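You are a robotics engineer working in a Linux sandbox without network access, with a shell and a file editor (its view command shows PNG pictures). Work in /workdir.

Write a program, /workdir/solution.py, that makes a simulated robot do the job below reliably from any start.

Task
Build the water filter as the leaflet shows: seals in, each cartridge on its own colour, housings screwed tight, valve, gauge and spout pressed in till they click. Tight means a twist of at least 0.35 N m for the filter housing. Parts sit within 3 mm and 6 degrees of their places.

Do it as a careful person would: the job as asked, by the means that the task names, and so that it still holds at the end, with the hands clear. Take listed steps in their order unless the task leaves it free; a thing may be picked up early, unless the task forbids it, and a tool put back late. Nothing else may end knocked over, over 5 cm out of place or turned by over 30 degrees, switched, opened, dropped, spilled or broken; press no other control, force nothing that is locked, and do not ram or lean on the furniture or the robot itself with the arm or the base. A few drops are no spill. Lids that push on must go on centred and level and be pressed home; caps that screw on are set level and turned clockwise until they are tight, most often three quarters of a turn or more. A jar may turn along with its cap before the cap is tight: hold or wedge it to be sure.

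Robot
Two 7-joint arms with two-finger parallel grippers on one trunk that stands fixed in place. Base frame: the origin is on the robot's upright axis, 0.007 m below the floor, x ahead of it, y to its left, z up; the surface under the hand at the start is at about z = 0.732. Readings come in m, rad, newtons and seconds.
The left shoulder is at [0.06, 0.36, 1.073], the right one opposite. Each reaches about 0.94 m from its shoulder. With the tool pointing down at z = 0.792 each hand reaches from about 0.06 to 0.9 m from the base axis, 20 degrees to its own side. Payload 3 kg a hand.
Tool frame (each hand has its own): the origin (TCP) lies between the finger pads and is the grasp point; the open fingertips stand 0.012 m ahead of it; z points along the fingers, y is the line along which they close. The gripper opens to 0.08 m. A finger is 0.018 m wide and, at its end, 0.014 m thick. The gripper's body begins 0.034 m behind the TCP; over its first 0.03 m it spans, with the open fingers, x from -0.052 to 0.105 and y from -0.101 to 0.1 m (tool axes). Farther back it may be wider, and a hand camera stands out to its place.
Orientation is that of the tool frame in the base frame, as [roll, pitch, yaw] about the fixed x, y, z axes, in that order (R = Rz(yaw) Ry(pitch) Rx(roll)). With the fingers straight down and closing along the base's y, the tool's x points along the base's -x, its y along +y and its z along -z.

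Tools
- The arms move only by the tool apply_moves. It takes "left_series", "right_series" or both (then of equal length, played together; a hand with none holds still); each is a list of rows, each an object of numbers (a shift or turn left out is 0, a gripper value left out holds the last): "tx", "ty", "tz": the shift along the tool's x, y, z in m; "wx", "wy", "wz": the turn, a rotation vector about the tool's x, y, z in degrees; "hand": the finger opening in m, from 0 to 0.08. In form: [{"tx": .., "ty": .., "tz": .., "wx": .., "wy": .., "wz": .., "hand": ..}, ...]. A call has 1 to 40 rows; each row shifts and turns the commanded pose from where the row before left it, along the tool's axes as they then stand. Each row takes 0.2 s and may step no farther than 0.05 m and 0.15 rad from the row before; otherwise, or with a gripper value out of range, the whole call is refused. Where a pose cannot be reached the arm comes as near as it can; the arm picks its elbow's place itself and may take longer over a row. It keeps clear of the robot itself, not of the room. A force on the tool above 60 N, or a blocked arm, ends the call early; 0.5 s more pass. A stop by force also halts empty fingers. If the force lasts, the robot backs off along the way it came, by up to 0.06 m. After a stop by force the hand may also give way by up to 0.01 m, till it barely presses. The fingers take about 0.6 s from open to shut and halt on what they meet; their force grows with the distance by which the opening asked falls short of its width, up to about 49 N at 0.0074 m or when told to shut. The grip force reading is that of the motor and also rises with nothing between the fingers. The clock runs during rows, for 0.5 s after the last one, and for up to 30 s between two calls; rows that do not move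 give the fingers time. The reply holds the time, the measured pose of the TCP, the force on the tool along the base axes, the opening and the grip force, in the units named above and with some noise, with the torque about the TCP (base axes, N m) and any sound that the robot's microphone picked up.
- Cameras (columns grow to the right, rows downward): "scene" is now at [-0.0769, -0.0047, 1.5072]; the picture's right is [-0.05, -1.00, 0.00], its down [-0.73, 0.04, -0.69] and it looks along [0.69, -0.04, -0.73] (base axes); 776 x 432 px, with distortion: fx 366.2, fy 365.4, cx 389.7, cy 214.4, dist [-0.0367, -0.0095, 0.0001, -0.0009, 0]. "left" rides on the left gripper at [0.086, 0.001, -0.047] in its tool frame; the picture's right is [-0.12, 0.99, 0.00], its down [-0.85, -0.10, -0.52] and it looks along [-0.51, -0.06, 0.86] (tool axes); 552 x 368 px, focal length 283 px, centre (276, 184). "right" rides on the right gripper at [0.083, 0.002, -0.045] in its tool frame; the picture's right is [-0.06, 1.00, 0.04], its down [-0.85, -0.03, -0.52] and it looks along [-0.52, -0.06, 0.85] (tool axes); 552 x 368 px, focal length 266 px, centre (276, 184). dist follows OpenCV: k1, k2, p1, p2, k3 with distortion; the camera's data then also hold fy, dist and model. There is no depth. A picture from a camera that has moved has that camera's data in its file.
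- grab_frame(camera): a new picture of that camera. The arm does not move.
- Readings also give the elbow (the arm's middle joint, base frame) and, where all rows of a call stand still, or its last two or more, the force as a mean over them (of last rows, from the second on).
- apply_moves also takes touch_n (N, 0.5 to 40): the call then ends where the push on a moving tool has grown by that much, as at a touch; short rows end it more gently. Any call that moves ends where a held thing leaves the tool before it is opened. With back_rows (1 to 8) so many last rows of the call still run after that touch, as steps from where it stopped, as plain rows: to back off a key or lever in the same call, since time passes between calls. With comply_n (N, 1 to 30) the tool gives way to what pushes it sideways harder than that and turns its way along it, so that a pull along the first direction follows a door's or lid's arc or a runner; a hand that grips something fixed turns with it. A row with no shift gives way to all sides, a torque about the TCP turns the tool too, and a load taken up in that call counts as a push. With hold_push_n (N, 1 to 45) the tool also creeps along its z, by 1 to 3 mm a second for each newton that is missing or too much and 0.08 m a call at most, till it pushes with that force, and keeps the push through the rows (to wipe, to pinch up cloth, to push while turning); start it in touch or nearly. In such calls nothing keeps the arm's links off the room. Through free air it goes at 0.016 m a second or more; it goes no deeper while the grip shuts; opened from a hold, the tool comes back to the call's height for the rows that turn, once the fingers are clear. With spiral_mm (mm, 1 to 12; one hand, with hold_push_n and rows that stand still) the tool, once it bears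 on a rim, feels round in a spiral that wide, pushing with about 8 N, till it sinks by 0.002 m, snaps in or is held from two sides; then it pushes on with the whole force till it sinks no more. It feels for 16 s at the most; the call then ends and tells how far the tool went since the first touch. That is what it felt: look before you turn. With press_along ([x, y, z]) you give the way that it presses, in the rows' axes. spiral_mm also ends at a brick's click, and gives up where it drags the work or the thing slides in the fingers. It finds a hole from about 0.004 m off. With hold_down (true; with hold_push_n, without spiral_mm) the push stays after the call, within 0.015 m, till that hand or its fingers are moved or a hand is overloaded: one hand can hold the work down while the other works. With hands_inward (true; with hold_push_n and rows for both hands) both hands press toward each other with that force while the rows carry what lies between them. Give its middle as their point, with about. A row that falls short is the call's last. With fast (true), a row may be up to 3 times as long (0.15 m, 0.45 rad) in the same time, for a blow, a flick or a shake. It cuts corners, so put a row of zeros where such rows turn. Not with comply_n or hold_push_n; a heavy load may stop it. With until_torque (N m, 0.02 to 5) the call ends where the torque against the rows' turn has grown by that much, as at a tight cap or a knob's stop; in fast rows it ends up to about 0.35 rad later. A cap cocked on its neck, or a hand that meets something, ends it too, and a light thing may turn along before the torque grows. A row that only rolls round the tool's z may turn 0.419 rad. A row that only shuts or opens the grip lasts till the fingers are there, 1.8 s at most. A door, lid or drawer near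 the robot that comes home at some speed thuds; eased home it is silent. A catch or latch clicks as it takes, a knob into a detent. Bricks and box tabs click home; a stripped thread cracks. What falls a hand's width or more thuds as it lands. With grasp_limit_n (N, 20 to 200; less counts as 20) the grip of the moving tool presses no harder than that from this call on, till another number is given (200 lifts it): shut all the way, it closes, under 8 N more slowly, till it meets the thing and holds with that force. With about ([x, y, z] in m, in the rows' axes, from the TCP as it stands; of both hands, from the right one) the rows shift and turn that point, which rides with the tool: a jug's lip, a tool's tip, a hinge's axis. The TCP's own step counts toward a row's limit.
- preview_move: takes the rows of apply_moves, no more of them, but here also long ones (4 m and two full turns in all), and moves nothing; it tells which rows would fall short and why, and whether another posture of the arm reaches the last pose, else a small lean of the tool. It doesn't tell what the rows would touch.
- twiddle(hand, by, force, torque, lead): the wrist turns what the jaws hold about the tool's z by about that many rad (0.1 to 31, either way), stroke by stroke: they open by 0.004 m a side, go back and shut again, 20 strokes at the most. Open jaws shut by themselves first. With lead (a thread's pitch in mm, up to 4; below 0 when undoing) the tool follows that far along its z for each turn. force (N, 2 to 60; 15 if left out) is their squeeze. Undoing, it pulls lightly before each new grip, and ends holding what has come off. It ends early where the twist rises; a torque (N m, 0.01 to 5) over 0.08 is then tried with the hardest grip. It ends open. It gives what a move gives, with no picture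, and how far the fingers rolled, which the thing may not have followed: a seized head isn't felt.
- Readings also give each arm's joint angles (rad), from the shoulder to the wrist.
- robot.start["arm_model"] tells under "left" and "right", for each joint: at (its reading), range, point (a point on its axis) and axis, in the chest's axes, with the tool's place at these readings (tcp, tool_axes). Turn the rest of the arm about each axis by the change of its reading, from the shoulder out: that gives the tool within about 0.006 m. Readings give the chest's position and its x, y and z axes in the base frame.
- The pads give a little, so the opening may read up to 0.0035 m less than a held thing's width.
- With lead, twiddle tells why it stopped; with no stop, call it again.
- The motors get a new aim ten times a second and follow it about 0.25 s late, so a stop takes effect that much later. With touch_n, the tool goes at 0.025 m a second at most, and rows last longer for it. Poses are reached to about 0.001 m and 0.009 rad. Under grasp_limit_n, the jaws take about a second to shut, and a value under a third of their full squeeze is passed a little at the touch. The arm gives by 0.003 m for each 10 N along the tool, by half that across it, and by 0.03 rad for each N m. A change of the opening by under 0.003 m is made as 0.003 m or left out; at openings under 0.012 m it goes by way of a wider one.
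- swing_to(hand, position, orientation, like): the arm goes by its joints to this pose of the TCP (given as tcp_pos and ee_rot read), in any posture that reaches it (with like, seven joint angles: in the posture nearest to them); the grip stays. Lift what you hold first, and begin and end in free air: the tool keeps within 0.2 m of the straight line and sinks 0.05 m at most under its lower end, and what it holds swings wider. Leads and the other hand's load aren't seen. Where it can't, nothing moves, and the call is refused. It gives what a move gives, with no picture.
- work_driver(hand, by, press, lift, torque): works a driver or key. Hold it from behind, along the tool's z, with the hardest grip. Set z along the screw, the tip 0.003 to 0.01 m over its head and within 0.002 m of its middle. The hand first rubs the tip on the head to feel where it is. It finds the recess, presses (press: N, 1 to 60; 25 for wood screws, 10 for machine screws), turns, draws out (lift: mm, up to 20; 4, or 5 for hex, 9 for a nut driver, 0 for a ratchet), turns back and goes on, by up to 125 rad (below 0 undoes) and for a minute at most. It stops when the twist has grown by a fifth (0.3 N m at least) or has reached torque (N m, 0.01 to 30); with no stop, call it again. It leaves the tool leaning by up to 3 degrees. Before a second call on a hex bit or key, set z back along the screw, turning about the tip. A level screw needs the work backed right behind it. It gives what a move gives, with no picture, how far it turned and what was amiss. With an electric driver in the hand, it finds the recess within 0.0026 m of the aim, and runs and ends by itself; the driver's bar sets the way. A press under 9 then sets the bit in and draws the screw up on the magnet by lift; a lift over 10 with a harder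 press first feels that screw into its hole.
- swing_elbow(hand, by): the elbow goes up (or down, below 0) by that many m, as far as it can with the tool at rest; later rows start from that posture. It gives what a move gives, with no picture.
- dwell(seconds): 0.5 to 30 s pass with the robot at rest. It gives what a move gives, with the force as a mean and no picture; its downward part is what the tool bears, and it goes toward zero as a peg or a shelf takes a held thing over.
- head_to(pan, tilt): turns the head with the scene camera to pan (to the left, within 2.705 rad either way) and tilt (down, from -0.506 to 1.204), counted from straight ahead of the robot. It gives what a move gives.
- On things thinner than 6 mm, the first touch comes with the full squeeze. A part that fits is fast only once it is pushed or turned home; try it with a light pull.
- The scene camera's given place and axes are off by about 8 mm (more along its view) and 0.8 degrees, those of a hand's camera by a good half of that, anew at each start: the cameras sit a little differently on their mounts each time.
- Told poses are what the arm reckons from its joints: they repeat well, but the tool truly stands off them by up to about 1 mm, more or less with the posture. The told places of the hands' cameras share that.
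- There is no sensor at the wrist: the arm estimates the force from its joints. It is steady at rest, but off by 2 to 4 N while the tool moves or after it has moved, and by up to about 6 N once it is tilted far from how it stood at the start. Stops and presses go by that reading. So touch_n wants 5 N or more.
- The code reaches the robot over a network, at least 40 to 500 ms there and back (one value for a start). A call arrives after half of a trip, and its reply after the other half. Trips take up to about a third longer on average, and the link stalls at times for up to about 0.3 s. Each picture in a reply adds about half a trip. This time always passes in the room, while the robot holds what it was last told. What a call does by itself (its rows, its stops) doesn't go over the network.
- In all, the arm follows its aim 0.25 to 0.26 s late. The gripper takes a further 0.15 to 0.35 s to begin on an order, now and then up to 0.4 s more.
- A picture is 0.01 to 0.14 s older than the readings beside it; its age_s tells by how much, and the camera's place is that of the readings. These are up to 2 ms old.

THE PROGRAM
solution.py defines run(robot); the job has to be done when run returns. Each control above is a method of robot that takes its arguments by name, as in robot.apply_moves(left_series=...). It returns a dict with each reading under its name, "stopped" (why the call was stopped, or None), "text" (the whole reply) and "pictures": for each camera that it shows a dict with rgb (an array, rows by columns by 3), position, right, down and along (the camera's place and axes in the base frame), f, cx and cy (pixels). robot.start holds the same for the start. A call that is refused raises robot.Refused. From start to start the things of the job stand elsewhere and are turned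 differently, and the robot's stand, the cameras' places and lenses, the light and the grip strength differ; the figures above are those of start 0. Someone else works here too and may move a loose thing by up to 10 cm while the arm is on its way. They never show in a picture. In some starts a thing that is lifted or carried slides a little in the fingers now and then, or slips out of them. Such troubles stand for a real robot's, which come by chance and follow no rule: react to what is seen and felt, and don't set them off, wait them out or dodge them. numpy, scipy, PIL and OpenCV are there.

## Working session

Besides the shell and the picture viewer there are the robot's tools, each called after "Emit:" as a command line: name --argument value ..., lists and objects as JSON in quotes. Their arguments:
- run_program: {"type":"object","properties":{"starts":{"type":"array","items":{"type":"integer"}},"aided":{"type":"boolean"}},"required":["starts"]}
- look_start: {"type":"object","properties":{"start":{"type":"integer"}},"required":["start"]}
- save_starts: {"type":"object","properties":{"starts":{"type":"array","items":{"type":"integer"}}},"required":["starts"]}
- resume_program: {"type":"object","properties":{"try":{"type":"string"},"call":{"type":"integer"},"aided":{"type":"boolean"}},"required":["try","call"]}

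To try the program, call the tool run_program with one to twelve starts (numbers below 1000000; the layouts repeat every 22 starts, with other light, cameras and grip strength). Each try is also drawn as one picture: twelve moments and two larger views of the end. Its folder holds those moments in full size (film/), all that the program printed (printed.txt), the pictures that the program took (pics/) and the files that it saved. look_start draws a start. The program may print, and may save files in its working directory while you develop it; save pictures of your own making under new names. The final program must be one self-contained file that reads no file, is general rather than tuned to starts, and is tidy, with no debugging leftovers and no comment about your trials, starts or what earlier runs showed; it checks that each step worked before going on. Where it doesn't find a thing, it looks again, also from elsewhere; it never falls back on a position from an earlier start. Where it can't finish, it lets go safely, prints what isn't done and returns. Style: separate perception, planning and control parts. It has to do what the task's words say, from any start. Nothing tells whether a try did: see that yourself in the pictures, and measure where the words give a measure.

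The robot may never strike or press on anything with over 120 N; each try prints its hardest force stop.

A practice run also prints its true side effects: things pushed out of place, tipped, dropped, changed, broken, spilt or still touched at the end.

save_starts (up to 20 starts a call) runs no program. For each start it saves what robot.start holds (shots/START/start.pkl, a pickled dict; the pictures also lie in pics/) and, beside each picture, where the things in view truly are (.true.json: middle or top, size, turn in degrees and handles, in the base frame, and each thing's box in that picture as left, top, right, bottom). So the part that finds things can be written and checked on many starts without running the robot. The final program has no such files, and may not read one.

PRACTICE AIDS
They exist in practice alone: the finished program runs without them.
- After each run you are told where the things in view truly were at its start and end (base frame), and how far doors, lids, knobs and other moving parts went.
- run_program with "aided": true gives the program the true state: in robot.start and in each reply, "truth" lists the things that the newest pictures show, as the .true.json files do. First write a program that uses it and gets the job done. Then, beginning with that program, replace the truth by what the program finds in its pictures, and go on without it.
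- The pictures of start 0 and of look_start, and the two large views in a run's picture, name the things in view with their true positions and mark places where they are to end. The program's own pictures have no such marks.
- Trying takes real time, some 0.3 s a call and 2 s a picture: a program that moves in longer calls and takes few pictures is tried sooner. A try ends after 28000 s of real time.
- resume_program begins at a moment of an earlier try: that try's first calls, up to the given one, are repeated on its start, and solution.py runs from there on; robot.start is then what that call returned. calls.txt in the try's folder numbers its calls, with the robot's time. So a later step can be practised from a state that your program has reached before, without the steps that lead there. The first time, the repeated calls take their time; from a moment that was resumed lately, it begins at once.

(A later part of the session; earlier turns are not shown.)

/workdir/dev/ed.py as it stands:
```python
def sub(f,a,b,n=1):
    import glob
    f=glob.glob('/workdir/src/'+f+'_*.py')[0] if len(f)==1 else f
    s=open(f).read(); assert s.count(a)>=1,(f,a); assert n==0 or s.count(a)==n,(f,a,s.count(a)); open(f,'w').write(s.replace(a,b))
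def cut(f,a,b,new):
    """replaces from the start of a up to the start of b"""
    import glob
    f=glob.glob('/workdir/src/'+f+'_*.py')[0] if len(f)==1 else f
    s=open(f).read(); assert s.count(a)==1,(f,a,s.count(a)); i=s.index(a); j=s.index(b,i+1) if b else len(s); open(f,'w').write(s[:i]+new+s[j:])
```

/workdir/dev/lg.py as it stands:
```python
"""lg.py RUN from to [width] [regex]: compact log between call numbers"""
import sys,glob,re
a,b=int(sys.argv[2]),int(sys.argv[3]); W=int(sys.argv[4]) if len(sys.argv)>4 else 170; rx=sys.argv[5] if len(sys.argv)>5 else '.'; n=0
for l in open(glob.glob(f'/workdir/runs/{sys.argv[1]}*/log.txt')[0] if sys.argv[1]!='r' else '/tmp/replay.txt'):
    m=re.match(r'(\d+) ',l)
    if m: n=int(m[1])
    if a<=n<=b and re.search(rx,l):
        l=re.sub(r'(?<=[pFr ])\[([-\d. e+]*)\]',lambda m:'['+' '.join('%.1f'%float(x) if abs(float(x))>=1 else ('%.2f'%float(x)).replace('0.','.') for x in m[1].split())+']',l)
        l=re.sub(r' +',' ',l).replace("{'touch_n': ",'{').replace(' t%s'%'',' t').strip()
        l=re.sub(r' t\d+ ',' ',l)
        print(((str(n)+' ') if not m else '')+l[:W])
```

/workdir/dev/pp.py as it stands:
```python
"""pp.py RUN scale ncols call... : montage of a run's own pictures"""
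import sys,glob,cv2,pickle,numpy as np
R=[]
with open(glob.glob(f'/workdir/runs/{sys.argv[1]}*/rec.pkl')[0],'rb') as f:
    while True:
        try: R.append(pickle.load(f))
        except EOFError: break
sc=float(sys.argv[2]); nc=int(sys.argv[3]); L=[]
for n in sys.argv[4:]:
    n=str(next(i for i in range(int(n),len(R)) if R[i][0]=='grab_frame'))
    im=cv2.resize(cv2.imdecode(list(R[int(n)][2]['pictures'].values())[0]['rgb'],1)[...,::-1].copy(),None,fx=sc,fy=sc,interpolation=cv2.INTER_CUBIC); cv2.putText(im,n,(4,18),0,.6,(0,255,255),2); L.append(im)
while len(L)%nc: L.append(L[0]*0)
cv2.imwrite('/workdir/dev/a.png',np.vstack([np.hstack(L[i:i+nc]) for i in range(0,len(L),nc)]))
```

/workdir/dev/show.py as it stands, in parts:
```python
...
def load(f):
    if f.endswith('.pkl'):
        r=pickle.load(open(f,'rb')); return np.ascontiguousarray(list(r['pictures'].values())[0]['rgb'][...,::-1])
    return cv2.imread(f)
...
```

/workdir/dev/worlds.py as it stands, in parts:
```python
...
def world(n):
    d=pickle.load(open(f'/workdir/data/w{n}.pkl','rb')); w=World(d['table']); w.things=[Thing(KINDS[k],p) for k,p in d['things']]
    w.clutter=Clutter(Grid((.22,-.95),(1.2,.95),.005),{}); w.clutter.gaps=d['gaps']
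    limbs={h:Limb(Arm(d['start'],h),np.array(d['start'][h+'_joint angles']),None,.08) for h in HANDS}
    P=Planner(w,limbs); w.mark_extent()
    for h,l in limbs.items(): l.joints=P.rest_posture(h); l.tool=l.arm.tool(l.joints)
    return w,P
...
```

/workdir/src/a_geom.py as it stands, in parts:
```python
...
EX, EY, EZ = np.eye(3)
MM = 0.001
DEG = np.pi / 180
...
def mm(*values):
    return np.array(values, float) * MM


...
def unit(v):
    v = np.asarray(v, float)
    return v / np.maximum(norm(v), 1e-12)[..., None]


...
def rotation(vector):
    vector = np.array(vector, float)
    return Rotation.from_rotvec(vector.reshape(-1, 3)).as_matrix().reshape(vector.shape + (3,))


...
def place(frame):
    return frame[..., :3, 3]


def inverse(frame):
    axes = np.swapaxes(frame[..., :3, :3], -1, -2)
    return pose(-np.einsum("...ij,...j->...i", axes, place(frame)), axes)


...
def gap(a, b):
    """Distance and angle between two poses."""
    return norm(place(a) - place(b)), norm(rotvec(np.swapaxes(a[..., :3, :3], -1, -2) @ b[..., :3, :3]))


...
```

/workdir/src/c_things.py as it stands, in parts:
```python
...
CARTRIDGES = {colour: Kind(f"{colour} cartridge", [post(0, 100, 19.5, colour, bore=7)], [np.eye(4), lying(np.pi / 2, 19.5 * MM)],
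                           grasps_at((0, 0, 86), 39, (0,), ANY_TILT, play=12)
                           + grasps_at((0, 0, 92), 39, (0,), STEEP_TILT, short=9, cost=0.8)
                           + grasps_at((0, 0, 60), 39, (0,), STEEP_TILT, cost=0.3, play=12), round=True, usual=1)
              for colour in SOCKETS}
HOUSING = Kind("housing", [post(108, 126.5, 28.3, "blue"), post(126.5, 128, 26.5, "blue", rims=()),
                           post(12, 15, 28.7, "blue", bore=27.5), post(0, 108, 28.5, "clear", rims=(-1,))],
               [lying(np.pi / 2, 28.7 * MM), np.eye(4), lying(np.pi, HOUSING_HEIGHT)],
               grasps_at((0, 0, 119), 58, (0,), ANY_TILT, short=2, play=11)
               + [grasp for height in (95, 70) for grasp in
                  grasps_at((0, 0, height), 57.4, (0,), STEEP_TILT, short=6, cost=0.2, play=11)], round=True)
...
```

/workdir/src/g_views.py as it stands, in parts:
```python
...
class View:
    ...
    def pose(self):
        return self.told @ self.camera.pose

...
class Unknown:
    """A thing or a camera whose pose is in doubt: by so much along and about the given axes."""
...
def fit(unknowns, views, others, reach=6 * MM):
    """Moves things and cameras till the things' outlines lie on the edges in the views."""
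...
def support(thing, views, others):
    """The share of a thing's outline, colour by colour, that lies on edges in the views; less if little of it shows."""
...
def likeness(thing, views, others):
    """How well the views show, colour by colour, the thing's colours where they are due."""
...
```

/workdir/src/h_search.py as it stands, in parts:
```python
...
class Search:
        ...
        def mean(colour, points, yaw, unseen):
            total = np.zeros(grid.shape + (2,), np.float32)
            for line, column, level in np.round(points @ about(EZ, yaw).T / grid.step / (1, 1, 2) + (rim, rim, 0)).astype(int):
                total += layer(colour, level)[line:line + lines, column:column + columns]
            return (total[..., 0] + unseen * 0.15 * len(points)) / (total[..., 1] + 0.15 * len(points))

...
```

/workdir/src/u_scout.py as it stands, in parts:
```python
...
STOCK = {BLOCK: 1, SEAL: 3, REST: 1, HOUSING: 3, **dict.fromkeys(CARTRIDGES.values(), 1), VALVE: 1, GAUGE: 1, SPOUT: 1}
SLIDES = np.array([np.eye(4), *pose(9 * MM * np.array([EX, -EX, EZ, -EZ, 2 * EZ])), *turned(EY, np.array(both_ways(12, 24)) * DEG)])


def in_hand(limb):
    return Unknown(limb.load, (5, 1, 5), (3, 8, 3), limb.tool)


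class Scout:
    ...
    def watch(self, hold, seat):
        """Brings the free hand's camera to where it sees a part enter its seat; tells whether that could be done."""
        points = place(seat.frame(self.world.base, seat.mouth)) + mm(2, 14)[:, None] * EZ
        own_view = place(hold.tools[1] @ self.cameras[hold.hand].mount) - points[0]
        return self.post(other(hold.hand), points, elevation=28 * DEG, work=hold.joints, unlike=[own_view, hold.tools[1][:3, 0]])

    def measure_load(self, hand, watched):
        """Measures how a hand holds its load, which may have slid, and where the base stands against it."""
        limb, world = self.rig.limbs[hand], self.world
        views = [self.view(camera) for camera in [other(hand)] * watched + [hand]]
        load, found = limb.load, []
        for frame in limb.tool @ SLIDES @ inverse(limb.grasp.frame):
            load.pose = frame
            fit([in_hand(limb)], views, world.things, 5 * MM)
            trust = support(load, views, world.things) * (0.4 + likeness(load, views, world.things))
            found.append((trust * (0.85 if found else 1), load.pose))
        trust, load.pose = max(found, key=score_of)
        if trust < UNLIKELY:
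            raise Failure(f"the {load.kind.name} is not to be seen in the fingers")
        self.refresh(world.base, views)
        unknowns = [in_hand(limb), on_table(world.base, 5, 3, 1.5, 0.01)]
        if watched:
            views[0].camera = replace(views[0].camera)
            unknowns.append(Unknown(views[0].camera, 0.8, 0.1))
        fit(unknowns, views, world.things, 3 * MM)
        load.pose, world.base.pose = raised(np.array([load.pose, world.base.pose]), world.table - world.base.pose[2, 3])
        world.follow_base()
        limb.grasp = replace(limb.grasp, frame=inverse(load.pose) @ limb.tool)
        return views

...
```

View /workdir/dev/a.png

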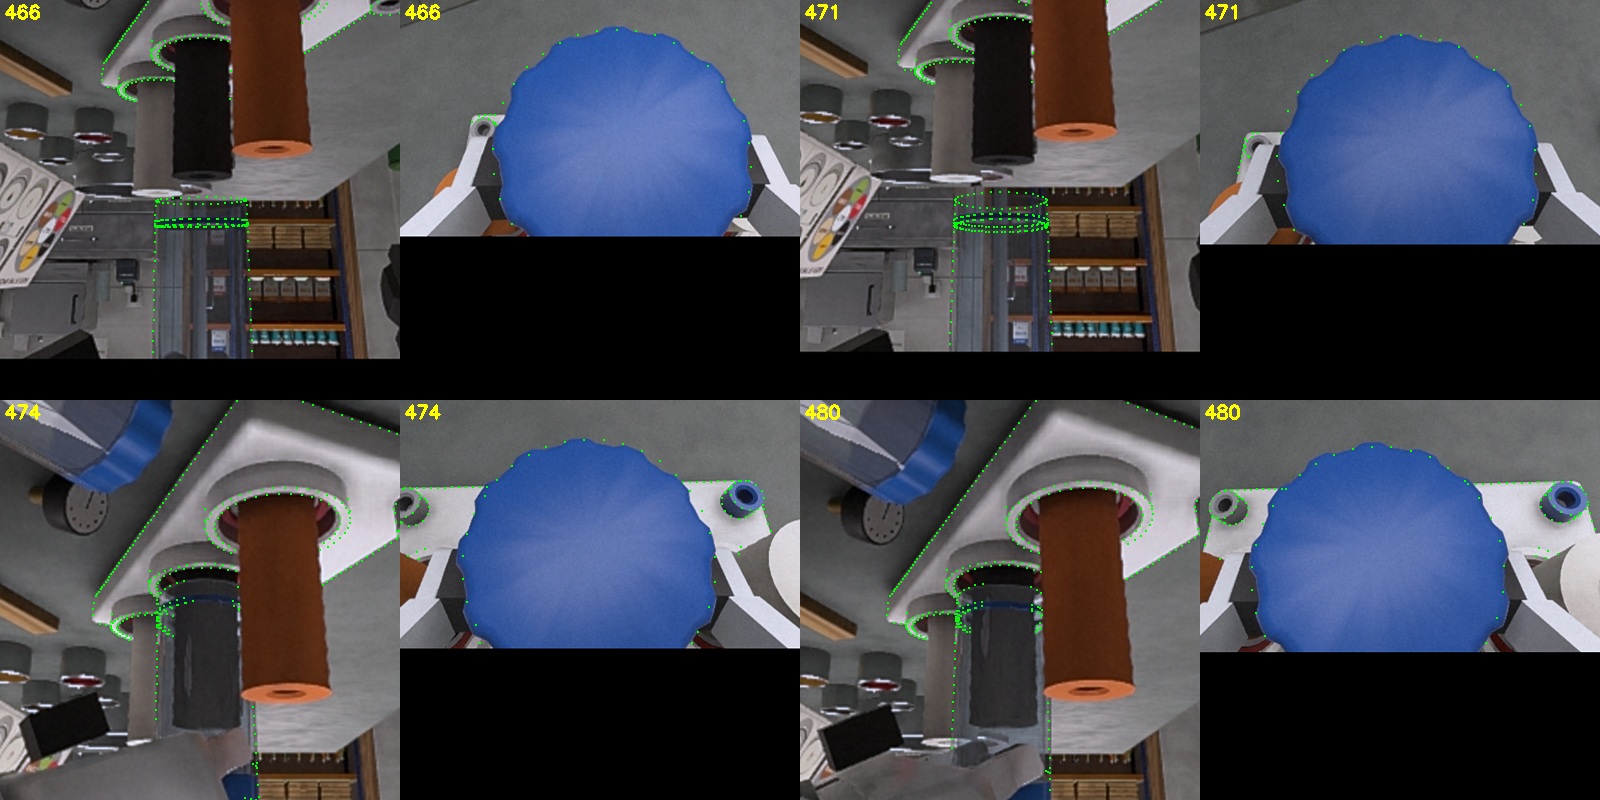

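```bash
cd /workdir; python dev/lg.py 034_start7 195 1140 170 'PRINT|=====|in_seat|relocate|pick|refresh base moved \[[^]]*[0-9][0-9]\.|refresh base moved \[[^]]*[3-9]\.[0-9]|until_torque.*stopped' | cut -c1-150
```

```text
200 PRINT orange cartridge: the orange cartridge slipped out of the fingers
237 in_seat 0.01 [87.9 22.7 28.7] r[.99 -1.6 -.02] TE [-17.9 -84.9 -.98] yaw 161.0 tilt 0
237 ===== orange cartridge
237 pick ['right tilt 0 w39 cost 0.1', None]
262 ===== housing over the black cartridge
262 pick ['right tilt 78 w58 cost 5.2', None]
288 PRINT housing over the black cartridge: the housing met something on its way down
331 in_seat 0.00 [-.39 21.5 31.5] r[-.18 .66 .00] TE [-47.8 200.3 -66.8] yaw -128.0 tilt 90
338 relocate housing moved [.29 .17 .00] 0.8deg TE [-1.6 .45 .00] yaw -128.0 tilt 90
344 relocate housing moved [-.29 -.27 .00] 0.5deg TE [1.6 .73 -1.0] yaw 99.0 tilt 90
352 relocate housing moved [-.65 -.15 .00] 0.0deg TE [-2.0 -.83 -1.0] yaw -78.0 tilt 90
352 ===== housing over the black cartridge
352 pick ['right tilt 54 w58 cost 4.0', None]
354 PRINT housing over the black cartridge: the right arm finds no way
389 in_seat 0.00 [-1.1 21.2 32.5] r[-.48 1.8 .04] TE [-47.9 199.8 -67.8] yaw -128.0 tilt 90
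396 relocate housing moved [-.08 -.14 .00] 0.4deg TE [-1.4 .51 .00] yaw -128.0 tilt 90
405 relocate housing moved [-.20 .11 .00] 0.2deg TE [-2.0 -.57 -1.0] yaw -78.0 tilt 90
411 relocate housing moved [-.42 .52 .00] 0.4deg TE [1.6 .79 -1.0] yaw 99.0 tilt 90
411 ===== housing over the black cartridge
411 pick ['right tilt 54 w58 cost 4.0', None]
419 PRINT housing over the black cartridge: the housing is not where it was
456 in_seat 0.01 [-.98 22.5 38.2] r[1.1 .88 -.00] TE [-48.4 200.7 -73.5] yaw -128.0 tilt 90
463 relocate housing moved [-.08 .77 .00] 0.2deg TE [-1.8 .15 .00] yaw -128.0 tilt 90
469 relocate housing moved [-.32 1.0 .00] 0.3deg TE [1.6 .72 -1.0] yaw 99.0 tilt 90
477 relocate housing moved [-.41 -.31 .00] 0.0deg TE [-1.6 .98 .00] yaw 81.0 tilt 90
477 ===== housing over the black cartridge
477 pick ['right tilt 78 w58 cost 1.8', None]
505 PRINT housing over the black cartridge: the housing met something on its way down
551 in_seat 0.01 [.79 21.8 38.5] r[-.95 -.45 .00] TE [-5.7 -200.9 -73.8] yaw 70.0 tilt 90
559 relocate housing moved [.25 .72 .00] 0.3deg TE [-1.6 .26 .00] yaw -128.0 tilt 90
566 relocate housing moved [-.01 -.56 .00] 0.2deg TE [-2.3 .41 .00] yaw 70.0 tilt 90
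573 relocate housing moved [-1.7 -.62 .00] 1.4deg TE [1.6 1.1 -1.0] yaw 99.0 tilt 90
573 ===== housing over the black cartridge
573 pick ['right tilt 90 w57 cost 1.3', 'right tilt 90 w57 cost 7.4']
589 pick ['left tilt 66 w58 cost 1.9', None]
657 r rows12 {'until_torque': 0.45} p[682.0 -164.1 879.0] F[.60 -.70 1.2] T[-0.13 -0.43 -0.4 ] w55.8 ['stopped in row 11 (right hand): the torque grew
661 r rows9 {'until_torque': 0.7} p[681.9 -163.7 879.0] F[-3.4 .00 2.2] T[ 0.34 -0.09 0.23] w55.8 ['stopped in row 4 (right hand): the torque grew by 
668 ===== housing over the white cartridge
668 pick ['right tilt 78 w58 cost 1.3', None]
677 PRINT housing over the white cartridge: the housing slipped out of the fingers
713 in_seat 0.02 [-86.3 20.2 35.4] r[-1.6 1.6 .00] TE [16.4 83.0 -3.7] yaw -66.0 tilt 0
721 relocate housing moved [.92 .77 .00] 0.2deg TE [-1.8 .36 .00] yaw 55.0 tilt 90
727 relocate housing moved [.02 -.10 .00] 0.2deg TE [1.2 .89 -1.0] yaw 99.0 tilt 90
727 ===== housing over the white cartridge
727 pick ['right tilt 66 w57 cost 1.9', None]
788 r rows12 {'until_torque': 0.45} p[664.5 -247.1 879.3] F[-1.0 -.50 6.8] T[ 0.39 0.87 -0.14] w57.0 ['stopped in row 11 (right hand): the torque grew
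792 r rows9 {'until_torque': 0.7} p[664.4 -247.1 879.1] F[4.6 -1.8 .00] T[ 0.44 -0.2 -0.36] w57.0 ['stopped in row 4 (right hand): the torque grew by 
799 ===== housing over the orange cartridge
799 pick ['left tilt 66 w58 cost 1.0', None]
857 r rows12 {'until_torque': 0.45} p[698.5 -77.6 879.9] F[2.9 .30 1.9] T[ 0.1 0.35 -0.43] w56.3 ['stopped in row 11 (right hand): the torque grew by 
861 r rows9 {'until_torque': 0.7} p[698.4 -77.1 879.7] F[4.8 2.6 .10] T[ 0.07 -0.07 0.25] w56.3 ['stopped in row 4 (right hand): the torque grew by th
868 ===== valve
908 r rows12 {'until_torque': 0.45} p[773.2 -160.5 880.2] F[.80 .10 1.8] T[-0.55 -0.61 -0.73] w55.8 ['stopped in row 2 (right hand): the torque grew b
912 r rows9 {'until_torque': 0.7} p[773.2 -160.4 880.2] F[2.2 -.30 2.8] T[-0.25 -0.19 -0.01] w55.8 ['stopped in row 3 (right hand): the torque grew by
924 relocate valve moved [.11 .46 .00] 0.0deg TE [-.49 .19 -1.3] yaw -90.0 tilt 90
924 pick ['right tilt 66 w33 cost 7.3', None]
990 ===== gauge
999 relocate gauge moved [-.41 -.23 .00] 1.3deg TE [-.44 -.61 -.44] yaw -59.0 tilt 65
999 pick ['left tilt 42 w34 cost 0.3', 'left tilt 42 w34 cost 4.4']
1022 relocate gauge moved [3.2 -2.1 .00] 0.0deg TE [.46 -1.4 .19] yaw 7.0 tilt 66
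1022 pick ['right tilt 30 w34 cost 0.6', None]
1071 ===== spout
1080 relocate spout moved [-1.3 -.29 .00] 1.5deg TE [-.57 .20 2.3] yaw 109.0 tilt 3
1080 pick ['right tilt 30 w9 cost 0.8', None]
1138 PRINT The water filter is built.
1138 PRINT real 2674 cpu 502
```

```bash
cd /workdir; export OMP_NUM_THREADS=1; python dev/lg.py 034_start7 262 298 190 | grep -v ' pic \| swing ' | cut -c1-200; echo; python dev/lg.py 034_start7 350 356 170; python dev/lg.py 034_start7 412 420 170;  python dev/lg.py 034_start7 478 506 190 | grep -v ' pic \| swing ' | cut -c1-200; python dev/pp.py 034_start7 0.75 4 283 285 418 500 
```

```text
262 refresh base moved [.44 -.28 .00] 0.0deg sup 0.78 like 0.84 TE [-.98 .17 .45] yaw 78.0 tilt 0
262 refresh orange cartridge moved [.20 .16 .68] 0.4deg sup 0.72 like 0.92 [86.1 22.2 28.7] r[-.46 .04 -120.1] TE [-.43 .02 -1.0] yaw 16.0 tilt 0
262 ===== housing over the black cartridge
262 pick ['right tilt 78 w58 cost 5.2', None]
263 r grip 80 p[733.6 -118.8 924.4] F[-.50 -3.0 .90] T[ 0.24 -0.2 0.38] w79.8
266 refresh housing moved [-1.2 .64 .00] 0.0deg sup 0.45 like 0.94 TE [.52 -2.3 -1.0] yaw 9.0 tilt 90
267 r rows2 {8.0} p[858.3 -119.0 759.8] F[.20 -.50 4.0] T[-0.05 -0.09 0.38] w79.8
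268 r grip 0 p[858.2 -118.9 759.8] F[.80 -.80 3.2] T[0.07 0.05 0.4 ] w56.2
269 r rows5 p[858.7 -118.6 829.2] F[3.1 -1.9 .40] T[0.01 0.1 0.33] w56.2
278 refresh base moved [.17 -.13 .00] 0.1deg sup 0.77 like 0.71 TE [-1.1 .30 .45] yaw 78.0 tilt 0
278 load slid [-4.3 -.06 1.6] r[-.52 36.2 -.88] in base [52.2 70.2 169.8] r[43.0 16.3 -129.6] sup [.00 .59 .77 .11] d [.14 .23] TE [15.4 -26.9 -5.7] yaw -162.0 tilt 2 | base 6 0.47 0.45] yaw 78.
285 refresh base moved [.12 .13 .00] 0.0deg sup 0.82 like 0.72 TE [-.88 .34 .45] yaw 78.0 tilt 0
285 load slid [.56 -.70 .26] r[.17 .00 .16] in base [-.12 23.3 149.8] r[.11 .31 -120.0] sup [.24 .54 .84 .71] d [.25 .23] TE [20.6 -19.3 13.9] yaw -144.0 tilt 34 | base 3 0.49 0.45] yaw 78.0 til
286 r rows4 {12.0} p[687.8 -166.3 916.5] F[-2.2 -.80 -1.3] T[ 0.03 -0.44 0.35] w56.0 ["stopped in row 4 (right hand): F changed by as much as was asked; the commanded pose now lies on the ro
287 r rows1 {12.0} p[690.0 -167.4 912.8] F[-1.1 -2.8 1.0] T[-0.05 -0.46 0.28] w56.0 ["stopped in row 1 (right hand): F changed by as much as was asked; the commanded pose now lies on the row
288 r rows1 {12.0} p[689.8 -167.7 911.4] F[1.3 -1.1 1.6] T[-0.21 -0.21 0.39] w56.0 ["stopped in row 1 (right hand): F changed by as much as was asked; the commanded pose now lies on the row'
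288 PRINT housing over the black cartridge: the housing met something on its way down
289 r rows5 p[690.1 -167.3 1003.4] F[-.10 -.80 -1.9] T[-0.05 -0.03 0.35] w56.0
294 r rows2 {12.0} p[610.5 32.4 859.7] F[-2.0 .40 .00] T[-0.1 -0.24 0.53] w56.0
295 r rows5 {8.0} p[611.0 31.9 851.4] F[-3.1 .70 -1.5] T[-0.17 -0.23 0.4 ] w56.0
296 r grip 66 p[610.9 32.0 851.4] F[-2.3 .20 -.40] T[-0.13 -0.13 0.35] w65.9
297 r rows2 p[643.8 8.5 896.3] F[-2.1 -1.4 -1.1] T[ 0.01 -0.02 0.29] w65.9

350 pic left
351 l swing p[365.9 327.4 873.5] F[1.3 1.1 -2.7] T[ 0.04 -0.17 -0.04] w21.8 q[-0.38 0.17 0.02 2.63 0.86 1.35 -0.82]
352 pic left
352 found housing 0.30 [380.8 171.5 758.0]
352 found housing 0.12 [382.6 163.6 758.0]
352 found housing 0.03 [316.4 149.0 786.9]
352 relocate housing moved [-.65 -.15 .00] 0.0deg TE [-2.0 -.83 -1.0] yaw -78.0 tilt 90
352 ===== housing over the black cartridge
352 pick ['right tilt 54 w58 cost 4.0', None]
353 r grip 80 p[299.7 -499.7 1169.0] F[.90 -.10 1.0] T[-0.02 -0.04 0.17] w80.0
354 l swing p[299.6 500.3 1168.9] F[1.8 .00 -1.4] T[-0.03 0.19 0.09] w21.8 q[-0.26 -0.94 -0.19 2.58 -0.15 1.49 -0.36]
354 PRINT housing over the black cartridge: the right arm finds no way
355 r swing p[693.4 -204.3 957.0] F[-.90 -2.3 2.8] T[-0.09 -0.28 0.47] w80.0 q[0.06 0.42 0.05 1.85 0.81 0.94 1.1 ]
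356 pic right
412 r grip 80 p[300.1 -500.2 1169.1] F[1.4 -1.8 2.6] T[0.09 0. 0.08] w80.0
413 l swing p[570.1 455.4 1158.4] F[.20 -1.4 -2.4] T[0.29 0.17 0.06] w21.8 q[ 0.02 -0.04 -0.14 1.87 -0.16 1.46 -2.37]
414 l swing p[299.7 500.2 1169.2] F[2.7 1.4 -1.1] T[-0.14 0.2 0.14] w21.8 q[-0.26 -0.94 -0.19 2.58 -0.15 1.49 -1.56]
415 r swing p[591.3 -215.1 1180.4] F[4.4 .80 1.0] T[-0.09 0.11 -0.28] w80.0 q[-0.1 -0.29 0.47 2.27 -0.86 0.76 -0.42]
416 r swing p[285.0 283.6 1148.8] F[-2.2 -2.6 1.6] T[-0.09 -0.27 0.54] w80.0 q[ 0.1 0.33 1.07 1.97 -1.57 0.02 -0.46]
417 r swing p[325.9 163.0 858.3] F[1.5 -.90 3.3] T[-0.02 0.2 0.24] w80.0 q[ 0.39 0.57 0.84 2.19 -1.73 0.92 -0.87]
418 r swing p[298.5 153.2 808.1] F[3.6 -1.9 3.1] T[0.19 0.21 0.34] w80.0 q[ 0.39 0.69 0.84 2.19 -1.72 0.92 -0.87]
419 pic right
419 refresh housing moved [.06 .17 .00] 2.3deg sup 0.14 like 0.00 TE [43.0 42.0 .00] yaw 81.0 tilt 90
419 PRINT housing over the black cartridge: the housing is not where it was
420 r swing p[485.1 262.7 1203.1] F[-.50 .00 2.3] T[0.08 0.02 0.08] w80.0 q[ 0.59 0.45 0.71 1.52 -1.57 1.22 -0.27]
478 r grip 80 p[300.1 -499.5 1169.2] F[1.3 -2.2 .00] T[ 0.16 -0.02 0.19] w80.0
482 refresh housing moved [.48 -.05 .00] 0.4deg sup 0.52 like 0.95 TE [-2.1 1.1 .00] yaw 81.0 tilt 90
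483 r rows2 {8.0} p[377.7 223.0 759.9] F[3.7 .10 -.10] T[-0.24 0.15 -0.16] w80.0
484 r grip 0 p[378.0 223.4 759.9] F[3.6 -.80 .80] T[-0.11 0.28 -0.19] w56.8
485 r rows5 p[378.2 223.2 830.1] F[1.8 -.40 -1.4] T[-0.04 0.15 -0.05] w56.8
495 refresh base moved [-.20 -.35 .00] 0.1deg sup 0.76 like 0.67 TE [-.90 .56 .45] yaw 78.0 tilt 0
495 load slid [-4.0 .17 1.2] r[-.44 36.1 -.44] in base [50.6 70.5 170.0] r[42.2 16.9 -129.6] sup [.00 .58 .76 .11] d [.14 .23] TE [17.6 -28.1 -6.1] yaw 108.0 tilt 0 | base 1 0.63 0.45] yaw 78.0 
502 refresh base moved [.13 .35 .00] 0.0deg sup 0.80 like 0.66 TE [-.74 .28 .45] yaw 78.0 tilt 0
502 load slid [.58 -.82 .32] r[-.00 .07 .03] in base [-.24 23.6 149.9] r[.23 .21 -120.2] sup [.22 .51 .83 .67] d [.25 .23] TE [23.1 -20.4 14.8] yaw 120.0 tilt 36 | base 8 0.32 0.45] yaw 78.0 til
503 r rows4 {12.0} p[687.5 -165.9 912.2] F[-.10 -.70 -.20] T[-0.03 -0.1 0.24] w56.8 ["stopped in row 4 (right hand): F changed by as much as was asked; the commanded pose now lies on the row
504 r rows1 {12.0} p[688.0 -165.7 909.6] F[-.40 -3.7 .80] T[ 0.06 -0.26 0.21] w56.8 ["stopped in row 1 (right hand): F changed by as much as was asked; the commanded pose now lies on the row
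505 r rows1 {12.0} p[687.8 -165.0 908.5] F[.10 -2.6 -.50] T[-0.09 -0.05 0.3 ] w56.8 ["stopped in row 1 (right hand): F changed by as much as was asked; the commanded pose now lies on the row
505 PRINT housing over the black cartridge: the housing met something on its way down
506 r rows5 p[686.1 -164.4 1002.8] F[-1.5 -1.5 -1.6] T[-0.07 -0.18 0.38] w56.8
```

View /workdir/dev/a.png

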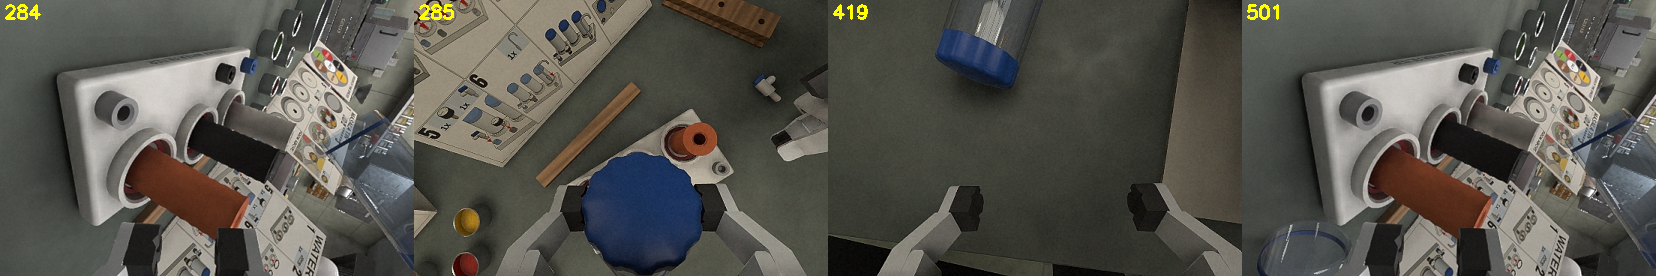

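```bash
cd /workdir; cat src/m_planning.py; sed -n '/^@dataclass.*$/,$p' src/c_things.py | sed -n '/^class Seat/,$p'
```

```text
# ======================================================================================
# Planning
# ======================================================================================

FAR = 0.05
FINGERS = 2 * len(FINGER_BALLS)
APPROACH = 0.06
LIFT = 0.07


class Failure(Exception):
    """A step could not be planned or did not work."""


@dataclass
class Limb:
    """One arm as it stands: its joints, its tool's pose, its opening and what it holds."""
    arm: Arm
    joints: np.ndarray
    tool: np.ndarray
    opening: float
    load: Thing = None
    grasp: Grasp = None

    def put(self, tool):
        self.tool = tool
        if self.load:
            self.load.pose = tool @ inverse(self.grasp.frame)

    def carried_balls(self):
        """Balls of the hand and its load, in the tool's frame."""
        balls = hand_balls(self.opening)
        return balls if self.load is None else np.vstack([balls, carried(inverse(self.grasp.frame), self.load.kind.balls)])

    def balls(self, joints=None):
        tool, links = self.arm.shape(self.joints if joints is None else joints)
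        return np.concatenate([carried(tool, self.carried_balls()), links], -2)


@dataclass
class Stop:
    """A short straight path of the tool, with a posture for each of its poses."""
    hand: str
    tools: np.ndarray
    joints: np.ndarray
    cost: float


def crowding(room, least, ample):
    """The cost of having little room; infinite below the least."""
    return np.where(room < least, np.inf, 2.5 * np.clip((ample - room) / (ample - least), 0, 1) ** 2)


class Planner:
    """Finds postures and ways for the arms among the things of a world."""

    def __init__(self, world, limbs):
        self.world, self.limbs, self.random = world, limbs, np.random.default_rng(0)

    def rooms(self, balls, skip=(), table=True):
        """The free room round each ball, as far as it matters."""
        flat = balls.reshape(-1, 4)
        room = np.minimum(self.world.ground_distance(flat[:, :3], table) - flat[:, 3] + 1.5 * MM, FAR)
        loads = [limb.load for limb in self.limbs.values()]
        for thing in self.world.things:
            if thing not in skip and thing not in loads:
                near = np.nonzero(norm(flat[:, :3] - thing.middle) - flat[:, 3] < thing.kind.reach + FAR)[0]
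                if len(near):
                    distance = thing.kind.distance(apply(inverse(thing.pose), flat[near, :3]))
                    room[near] = np.minimum(room[near], distance - flat[near, 3])
        return room.reshape(balls.shape[:-1])

    def hand_cost(self, tools, openings, skip=(), touched=(), floor=0.0):
        """How tight it is for the hand along paths of poses (paths by poses); the fingers may meet what is touched."""
        balls = hand_balls(np.broadcast_to(openings, tools.shape[:-2]))
        balls = np.concatenate([apply(tools, balls[..., :3]), balls[..., 3:]], -1)
        fingers = self.rooms(balls[..., :FINGERS, :], (*skip, *touched), table=False).min((-1, -2))
        fingers[(balls[..., 2] - balls[..., 3]).min((-1, -2)) < floor] = 0
        palm = self.rooms(balls[..., FINGERS:, :], skip).min((-1, -2))
        return 0.6 * crowding(fingers, 2.2 * MM, 7 * MM) + crowding(palm, 4 * MM, 18 * MM)

    def arm_room(self, hand, joints):
        """The room that the links have from the things, and the hand from the robot's own body."""
        tool, links = self.limbs[hand].arm.shape(joints)
        front = carried(tool, np.vstack([CAMERA_BALLS, PALM_BALLS[:22:3]]))
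        own = np.minimum(ball_gap(front, links[..., :-3, :]), ball_gap(np.concatenate([front, links[..., 6:, :]], -2), TRUNK_BALLS))
        return np.minimum(self.rooms(links).min(-1), own + 0.01)

    def stops(self, hand, paths, costs, avoid=None, haste=0.1):
        """The best postures along each path of poses (paths by poses), and the costs with theirs added."""
        limb = self.limbs[hand]
        joints = np.full(paths.shape[:2] + (7,), np.nan)
        costs, live = np.array(costs, float), np.nonzero(np.isfinite(costs))[0]
        if not len(live):
            return joints, costs
        options = limb.arm.solve(paths[live].reshape(-1, 4, 4)).reshape(len(live), paths.shape[1], -1, 7)
        strain = limb.arm.strain(options).max(1) + haste * np.nan_to_num(limb.arm.travel(options[:, 0], limb.joints))
        strain[~(np.abs(np.diff(options, axis=1)).max((1, 3), initial=0) < 0.9)] = np.inf
        extra = np.full(len(live), np.inf)
        for _ in range(3):
            best = strain.argmin(1)
            rows = np.nonzero(strain[np.arange(len(live)), best] < extra)[0]
            if not len(rows):
                break
            chosen = options[rows, :, best[rows]]
            room = self.arm_room(hand, chosen).min(-1)
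            if avoid is not None:
                room = np.minimum(room, ball_gap(limb.balls(chosen), avoid).min(-1) - 0.01)
            total = strain[rows, best[rows]] + crowding(room, 0.004, 0.04)
            better = total < extra[rows]
            extra[rows[better]], joints[live[rows[better]]] = total[better], chosen[better]
            strain[rows] = np.where(limb.arm.travel(options[rows, 0], chosen[:, None, 0]) < 0.15, np.inf, strain[rows])
        costs[live] += extra
        return joints, costs

    def best_stop(self, hand, paths, costs, **options):
        joints, costs = self.stops(hand, paths, costs, **options)
        best = costs.argmin()
        return Stop(hand, paths[best], joints[best], costs[best]) if np.isfinite(costs[best]) else None

    # ---- ways between postures

    def posture_room(self, hand, joints):
        limb = self.limbs[hand]
        balls = limb.balls(joints)
        room = np.minimum(self.rooms(balls).min(-1), self.arm_room(hand, joints) + 0.015)
        return np.minimum(room, ball_gap(balls, self.limbs[other(hand)].balls()) - 0.01)

    def route(self, hand, goal):
        """Postures that lead to the goal, joined by straight lines in the joints' space; None if there is no way."""
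        arm, start = self.limbs[hand].arm, self.limbs[hand].joints
        ends = np.array([start, goal])
        end_rooms = self.posture_room(hand, ends)

        def free(joints):
            allowed = end_rooms - 0.003 + 0.1 * arm.travel(joints[:, None], ends)
            return self.posture_room(hand, joints) >= np.minimum(allowed.min(1), 0.03)

        def clear(a, b):
            shares = np.linspace(0, 1, int(arm.travel(a, b) / 0.012) + 3)[1:-1, None]
            return all(free(a + part * (b - a)).all() for part in (shares[2::5], shares) if len(part))

        if clear(start, goal):
            return [goal]
        for count in (30, 120):
            nodes = self.via_postures(arm, start, goal, count)
            nodes = np.vstack([ends, nodes[free(nodes)]])
            way = lazy_path(arm.travel(nodes[:, None], nodes) + 0.15, lambda i, j: clear(nodes[i], nodes[j]))
            if way:
                return list(nodes[way[1:]])
        return None

    def via_postures(self, arm, start, goal, count):
        """Postures worth passing through: raised ones near the straight way, and scattered ones."""
        line = start + np.linspace(0, 1, 5)[:, None] * (goal - start)
        raised = np.vstack([line - lift * np.eye(7)[1] for lift in (0.12, 0.3, 0.55)])
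        tools = arm.tool(np.array([start, goal]))
        away = [np.array([shifted(tool, height * EZ) for height in (0.05, 0.12, 0.22)] + [backed(tool, 0.08)]) for tool in tools]
        options = [arm.solve(poses) for poses in away]
        near = [option[np.nan_to_num(arm.travel(option, end), nan=9).argmin()] for group, end in zip(options, (start, goal))
                for option in group]
        loose = raised[self.random.integers(len(raised), size=count)]
        loose = loose + self.random.normal(size=(count, 7)) * (0.3, 0.2, 0.25, 0.3, 0.5, 0.4, 0.6)
        nodes = np.vstack([raised, near, loose])
        return nodes[np.isfinite(arm.strain(nodes))]

    def rest_posture(self, hand):
        """The arm drawn aside, out of the other's way and out of the head camera's view."""
        side = 1 if hand == "left" else -1
        tools = np.array([[pose((x, side * 0.5, self.world.table + 0.44)) @ turned(EZ, yaw) @ DOWN]
                          for x in (0.3, 0.36) for yaw in (-1.2, 0, 1.2)])
        return self.best_stop(hand, tools, np.repeat([0.0, 0.3], 3), haste=0.5).joints[0]

    # ---- places to look from

    def viewpoint(self, hand, points, mount, distance=0.22, elevation=55 * DEG, unlike=(), unrolled=(), work=()):
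        """A posture from which the hand's camera sees the points.

        The view is unlike the given directions, and the picture's right is unlike the unrolled ones.
        It leaves the other arm room for the postures of its work.
        """
        limb, target = self.limbs[hand], np.mean(points, axis=0)
        sides = np.array([np.cos(up) * heading(azimuth) + np.sin(up) * EZ
                          for up in np.array([8, 22, 38, 54, 70]) * DEG for azimuth in circle(16)] + [EZ])
        ranges = distance * np.array([1, 1.25, 1.6, 2.1])
        sides, ranges = np.tile(sides, (len(ranges), 1)), np.repeat(ranges, len(sides))
        eyes = target + ranges[:, None] * sides
        worker = replace(self.limbs[other(hand)], load=None)
        busy = np.vstack(worker.balls(np.vstack([worker.joints, *work])))
        seen = np.mean([self.world.visible(np.tile(point, (len(eyes), 1)), eyes, busy, slack=0.025) for point in points], axis=0)
        costs = 2.5 * np.log(ranges / distance) + 1.2 * (np.arcsin(sides[:, 2]) - elevation) ** 2 + 6 * (1 - seen)
        for side in unlike:
            costs += 2.5 * (sides @ unit(side)) ** 4
        rolls = turned(EZ, circle(8))
        for batch in np.array_split(np.argsort(costs), 5):
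            tools = (pose(eyes[batch], axes_along(-sides[batch]))[:, None] @ rolls @ inverse(mount)).reshape(-1, 1, 4, 4)
            balls = carried(tools[:, 0], limb.carried_balls())
            room = np.minimum(self.rooms(balls).min(-1), ball_gap(balls, busy) - 0.02)
            total = np.repeat(costs[batch], len(rolls)) + crowding(room, 0.018, 0.045)
            for right in unrolled:
                total += 2.5 * np.maximum(tools[:, 0, :3, 1] @ right, 0) ** 2
            stop = self.best_stop(hand, tools, total, avoid=busy, haste=0.8)
            if stop:
                return stop
        return None


def lazy_path(lengths, clear):
    """The shortest path from node 0 to node 1, asking as few edges as needed whether they are clear."""
    queue, done = [(lengths[0, 1], 0.0, [0])], set()
    for _ in range(400):
        while queue and queue[0][2][-1] in done:
            heapq.heappop(queue)
        if not queue:
            break
        _, length, way = heapq.heappop(queue)
        if len(way) > 1 and not clear(*way[-2:]):
            continue
        if way[-1] == 1:
            return way
        done.add(way[-1])
        for node in set(range(len(lengths))) - done:
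            total = length + lengths[way[-1], node]
            heapq.heappush(queue, (total + lengths[node, 1] * (node != 1), total, way + [node]))
    return None
class Seat:
    """Where a part belongs on the base.

    The heights are those of its foot: at the end, where it comes to rest by itself, where it enters, and where it is clear.
    """
    name: str
    kind: Kind
    spot: np.ndarray
    home: float
    loose: float
    mouth: float
    clear: float

    def frame(self, base, height):
        return base.pose @ pose(self.spot + height * EZ)

    def holds(self, base, part):
        """Tells whether a part stands upright in this seat, at whatever depth."""
        miss = inverse(self.frame(base, 0)) @ part.pose
        return norm(miss[:2, 3]) < 3.2 * MM and angle_between(miss[:3, 2], EZ) < 6 * DEG


FITTINGS = (VALVE, GAUGE, SPOUT)
SEATS = ([Seat(f"seal at the {colour} spigot", SEAL, spot, *mm(28, 41.5, 43, 100)) for colour, spot in SOCKETS.items()]
         + [Seat(f"{colour} cartridge", CARTRIDGES[colour], spot, *mm(28, 28, 50, 135)) for colour, spot in SOCKETS.items()]
         + [Seat(f"housing over the {colour} cartridge", HOUSING, spot, *mm(32, 38, 41, 150)) for colour, spot in SOCKETS.items()]
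         + [Seat(kind.name, kind, PORTS[kind.name], *mm(27, 29.5, 44, 100)) for kind in FITTINGS])
```

```bash
cd /workdir/dev && export OMP_NUM_THREADS=1 && python - <<'E'
from ed import *
sub('u','''def in_hand(limb):
    return Unknown(limb.load, (5, 1, 5), (3, 8, 3), limb.tool)
''','''BARRELS = (HOUSING, *CARTRIDGES.values())


def in_hand(limb):
    lean = 1 if limb.load.kind in BARRELS else 3
    return Unknown(limb.load, (5, 1, 5), (lean, 8, lean), limb.tool)


def held_frame(limb):
    """The pose of a load in the tool's frame. A barrel's axis can only lie midway between the pads."""
    frame = inverse(limb.grasp.frame)
    if limb.load.kind in BARRELS:
        frame = pose(axes=rotation(np.cross(frame[:3, 2], unit(frame[:3, 2] * (1, 0, 1))))) @ frame
        frame[1, 3] = 0
    return frame
''')
sub('u',''' * DEG)])


BARRELS''',''' * DEG)])
BARRELS''')
cut('u','''        for frame in limb.tool @ SLIDES''','''        trust, load.pose = max''','''        for frame in limb.tool @ SLIDES @ held_frame(limb):
            load.pose = frame
            fit([in_hand(limb)], views, world.things, 5 * MM)
            trust = np.mean([support(load, [view], world.things) for view in views]) * (0.4 + likeness(load, views, world.things))
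            shift, turn = gap(limb.grasp.frame, inverse(load.pose) @ limb.tool)
            found.append((trust * np.exp(-shift / 0.08 - turn / (90 * DEG)), load.pose))
''')
sub('u','''        points = place(seat.frame(self.world.base, seat.mouth)) + mm(2, 14)[:, None] * EZ
''','''        heights = mm(2, 14, 80, 120) if seat.kind is HOUSING else mm(2, 14)
        points = place(seat.frame(self.world.base, seat.mouth)) + heights[:, None] * EZ
''')
E
cd /workdir; (python dev/b2.py 033_start23 033_start22 034_start7 > /tmp/p1.txt 2>&1 & python dev/b2.py 033_start25 033_start26 032_start24 034_start16 > /tmp/p2.txt 2>&1; wait; cat /tmp/p1.txt /tmp/p2.txt)
```

```text
033_start23 275 housing rel [-0.77  1.85 -0.62] load [-1.47  2.05  0.63] [0.29 0.59 0.78 0.14]
033_start22 133 seal rel [1.67 1.42 0.71] load [1.92 2.08 1.36] [0.38 0.68 0.67 0.8 ]
033_start22 262 housing rel [-0.94 -2.48  0.5 ] load [ 0.08 -2.5   1.15] [0.27 0.33 0.83 0.  ]
034_start7 160 black cartridge rel [ 1.33 -1.41 -0.93] load [ 0.45 -1.08 -0.48] [0.75 0.7  0.78 0.74]
034_start7 285 housing rel [ 21.53 -19.83  13.46] load [ 20.61 -19.3   13.91] [0.24 0.53 0.84 0.7 ]
034_start7 502 housing rel [ 23.91 -20.59  14.39] load [ 23.23 -20.28  14.84] [0.22 0.51 0.83 0.67]
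034_start7 746 housing rel [-0.05  2.45  0.5 ] load [-0.86  2.17  0.95] [0.41 0.5  0.69 0.  ]
seal 22 [0.81 1.38 2.19]
cartridge 19 [0.87 1.31 1.94]
housing 29 [ 1.24  2.49 31.55]
valve 8 [0.99 1.39 1.67]
gauge 4 [0.73 0.95 1.01]
spout 5 [0.99 1.41 1.61]
033_start25 100 seal rel [-0.8   5.25  2.91] load [-0.21  5.88  3.96] [0.37 0.55 0.75 0.78]
033_start25 196 white cartridge rel [1.49 1.03 0.12] load [0.94 1.44 1.17] [0.4  0.44 0.82 0.75]
032_start24 51 seal rel [-1.07  2.77  0.06] load [-1.1   2.31  0.28] [0.5  0.57 0.7  0.75]
032_start24 83 seal rel [ 1.74  1.04 -0.67] load [ 0.56  1.49 -0.45] [0.61 0.53 0.69 0.7 ]
032_start24 117 seal rel [-1.33  1.38 -1.27] load [-0.97  1.89 -1.05] [0.47 0.51 0.65 0.63]
032_start24 548 gauge rel [-1.66  1.06 -1.04] load [-2.48  1.3  -0.82] [0.44 0.37 0.7  0.7 ]
034_start16 168 seal rel [-1.47  1.2  -0.81] load [-0.7   0.49  0.14] [0.55 0.59 0.69 0.76]
seal 29 [1.17 1.94 5.31]
cartridge 19 [0.91 1.44 1.81]
housing 29 [1.06 1.47 1.6 ]
valve 6 [0.79 1.12 1.27]
gauge 4 [0.43 1.52 1.97]
spout 6 [1.1  1.48 1.62]
```

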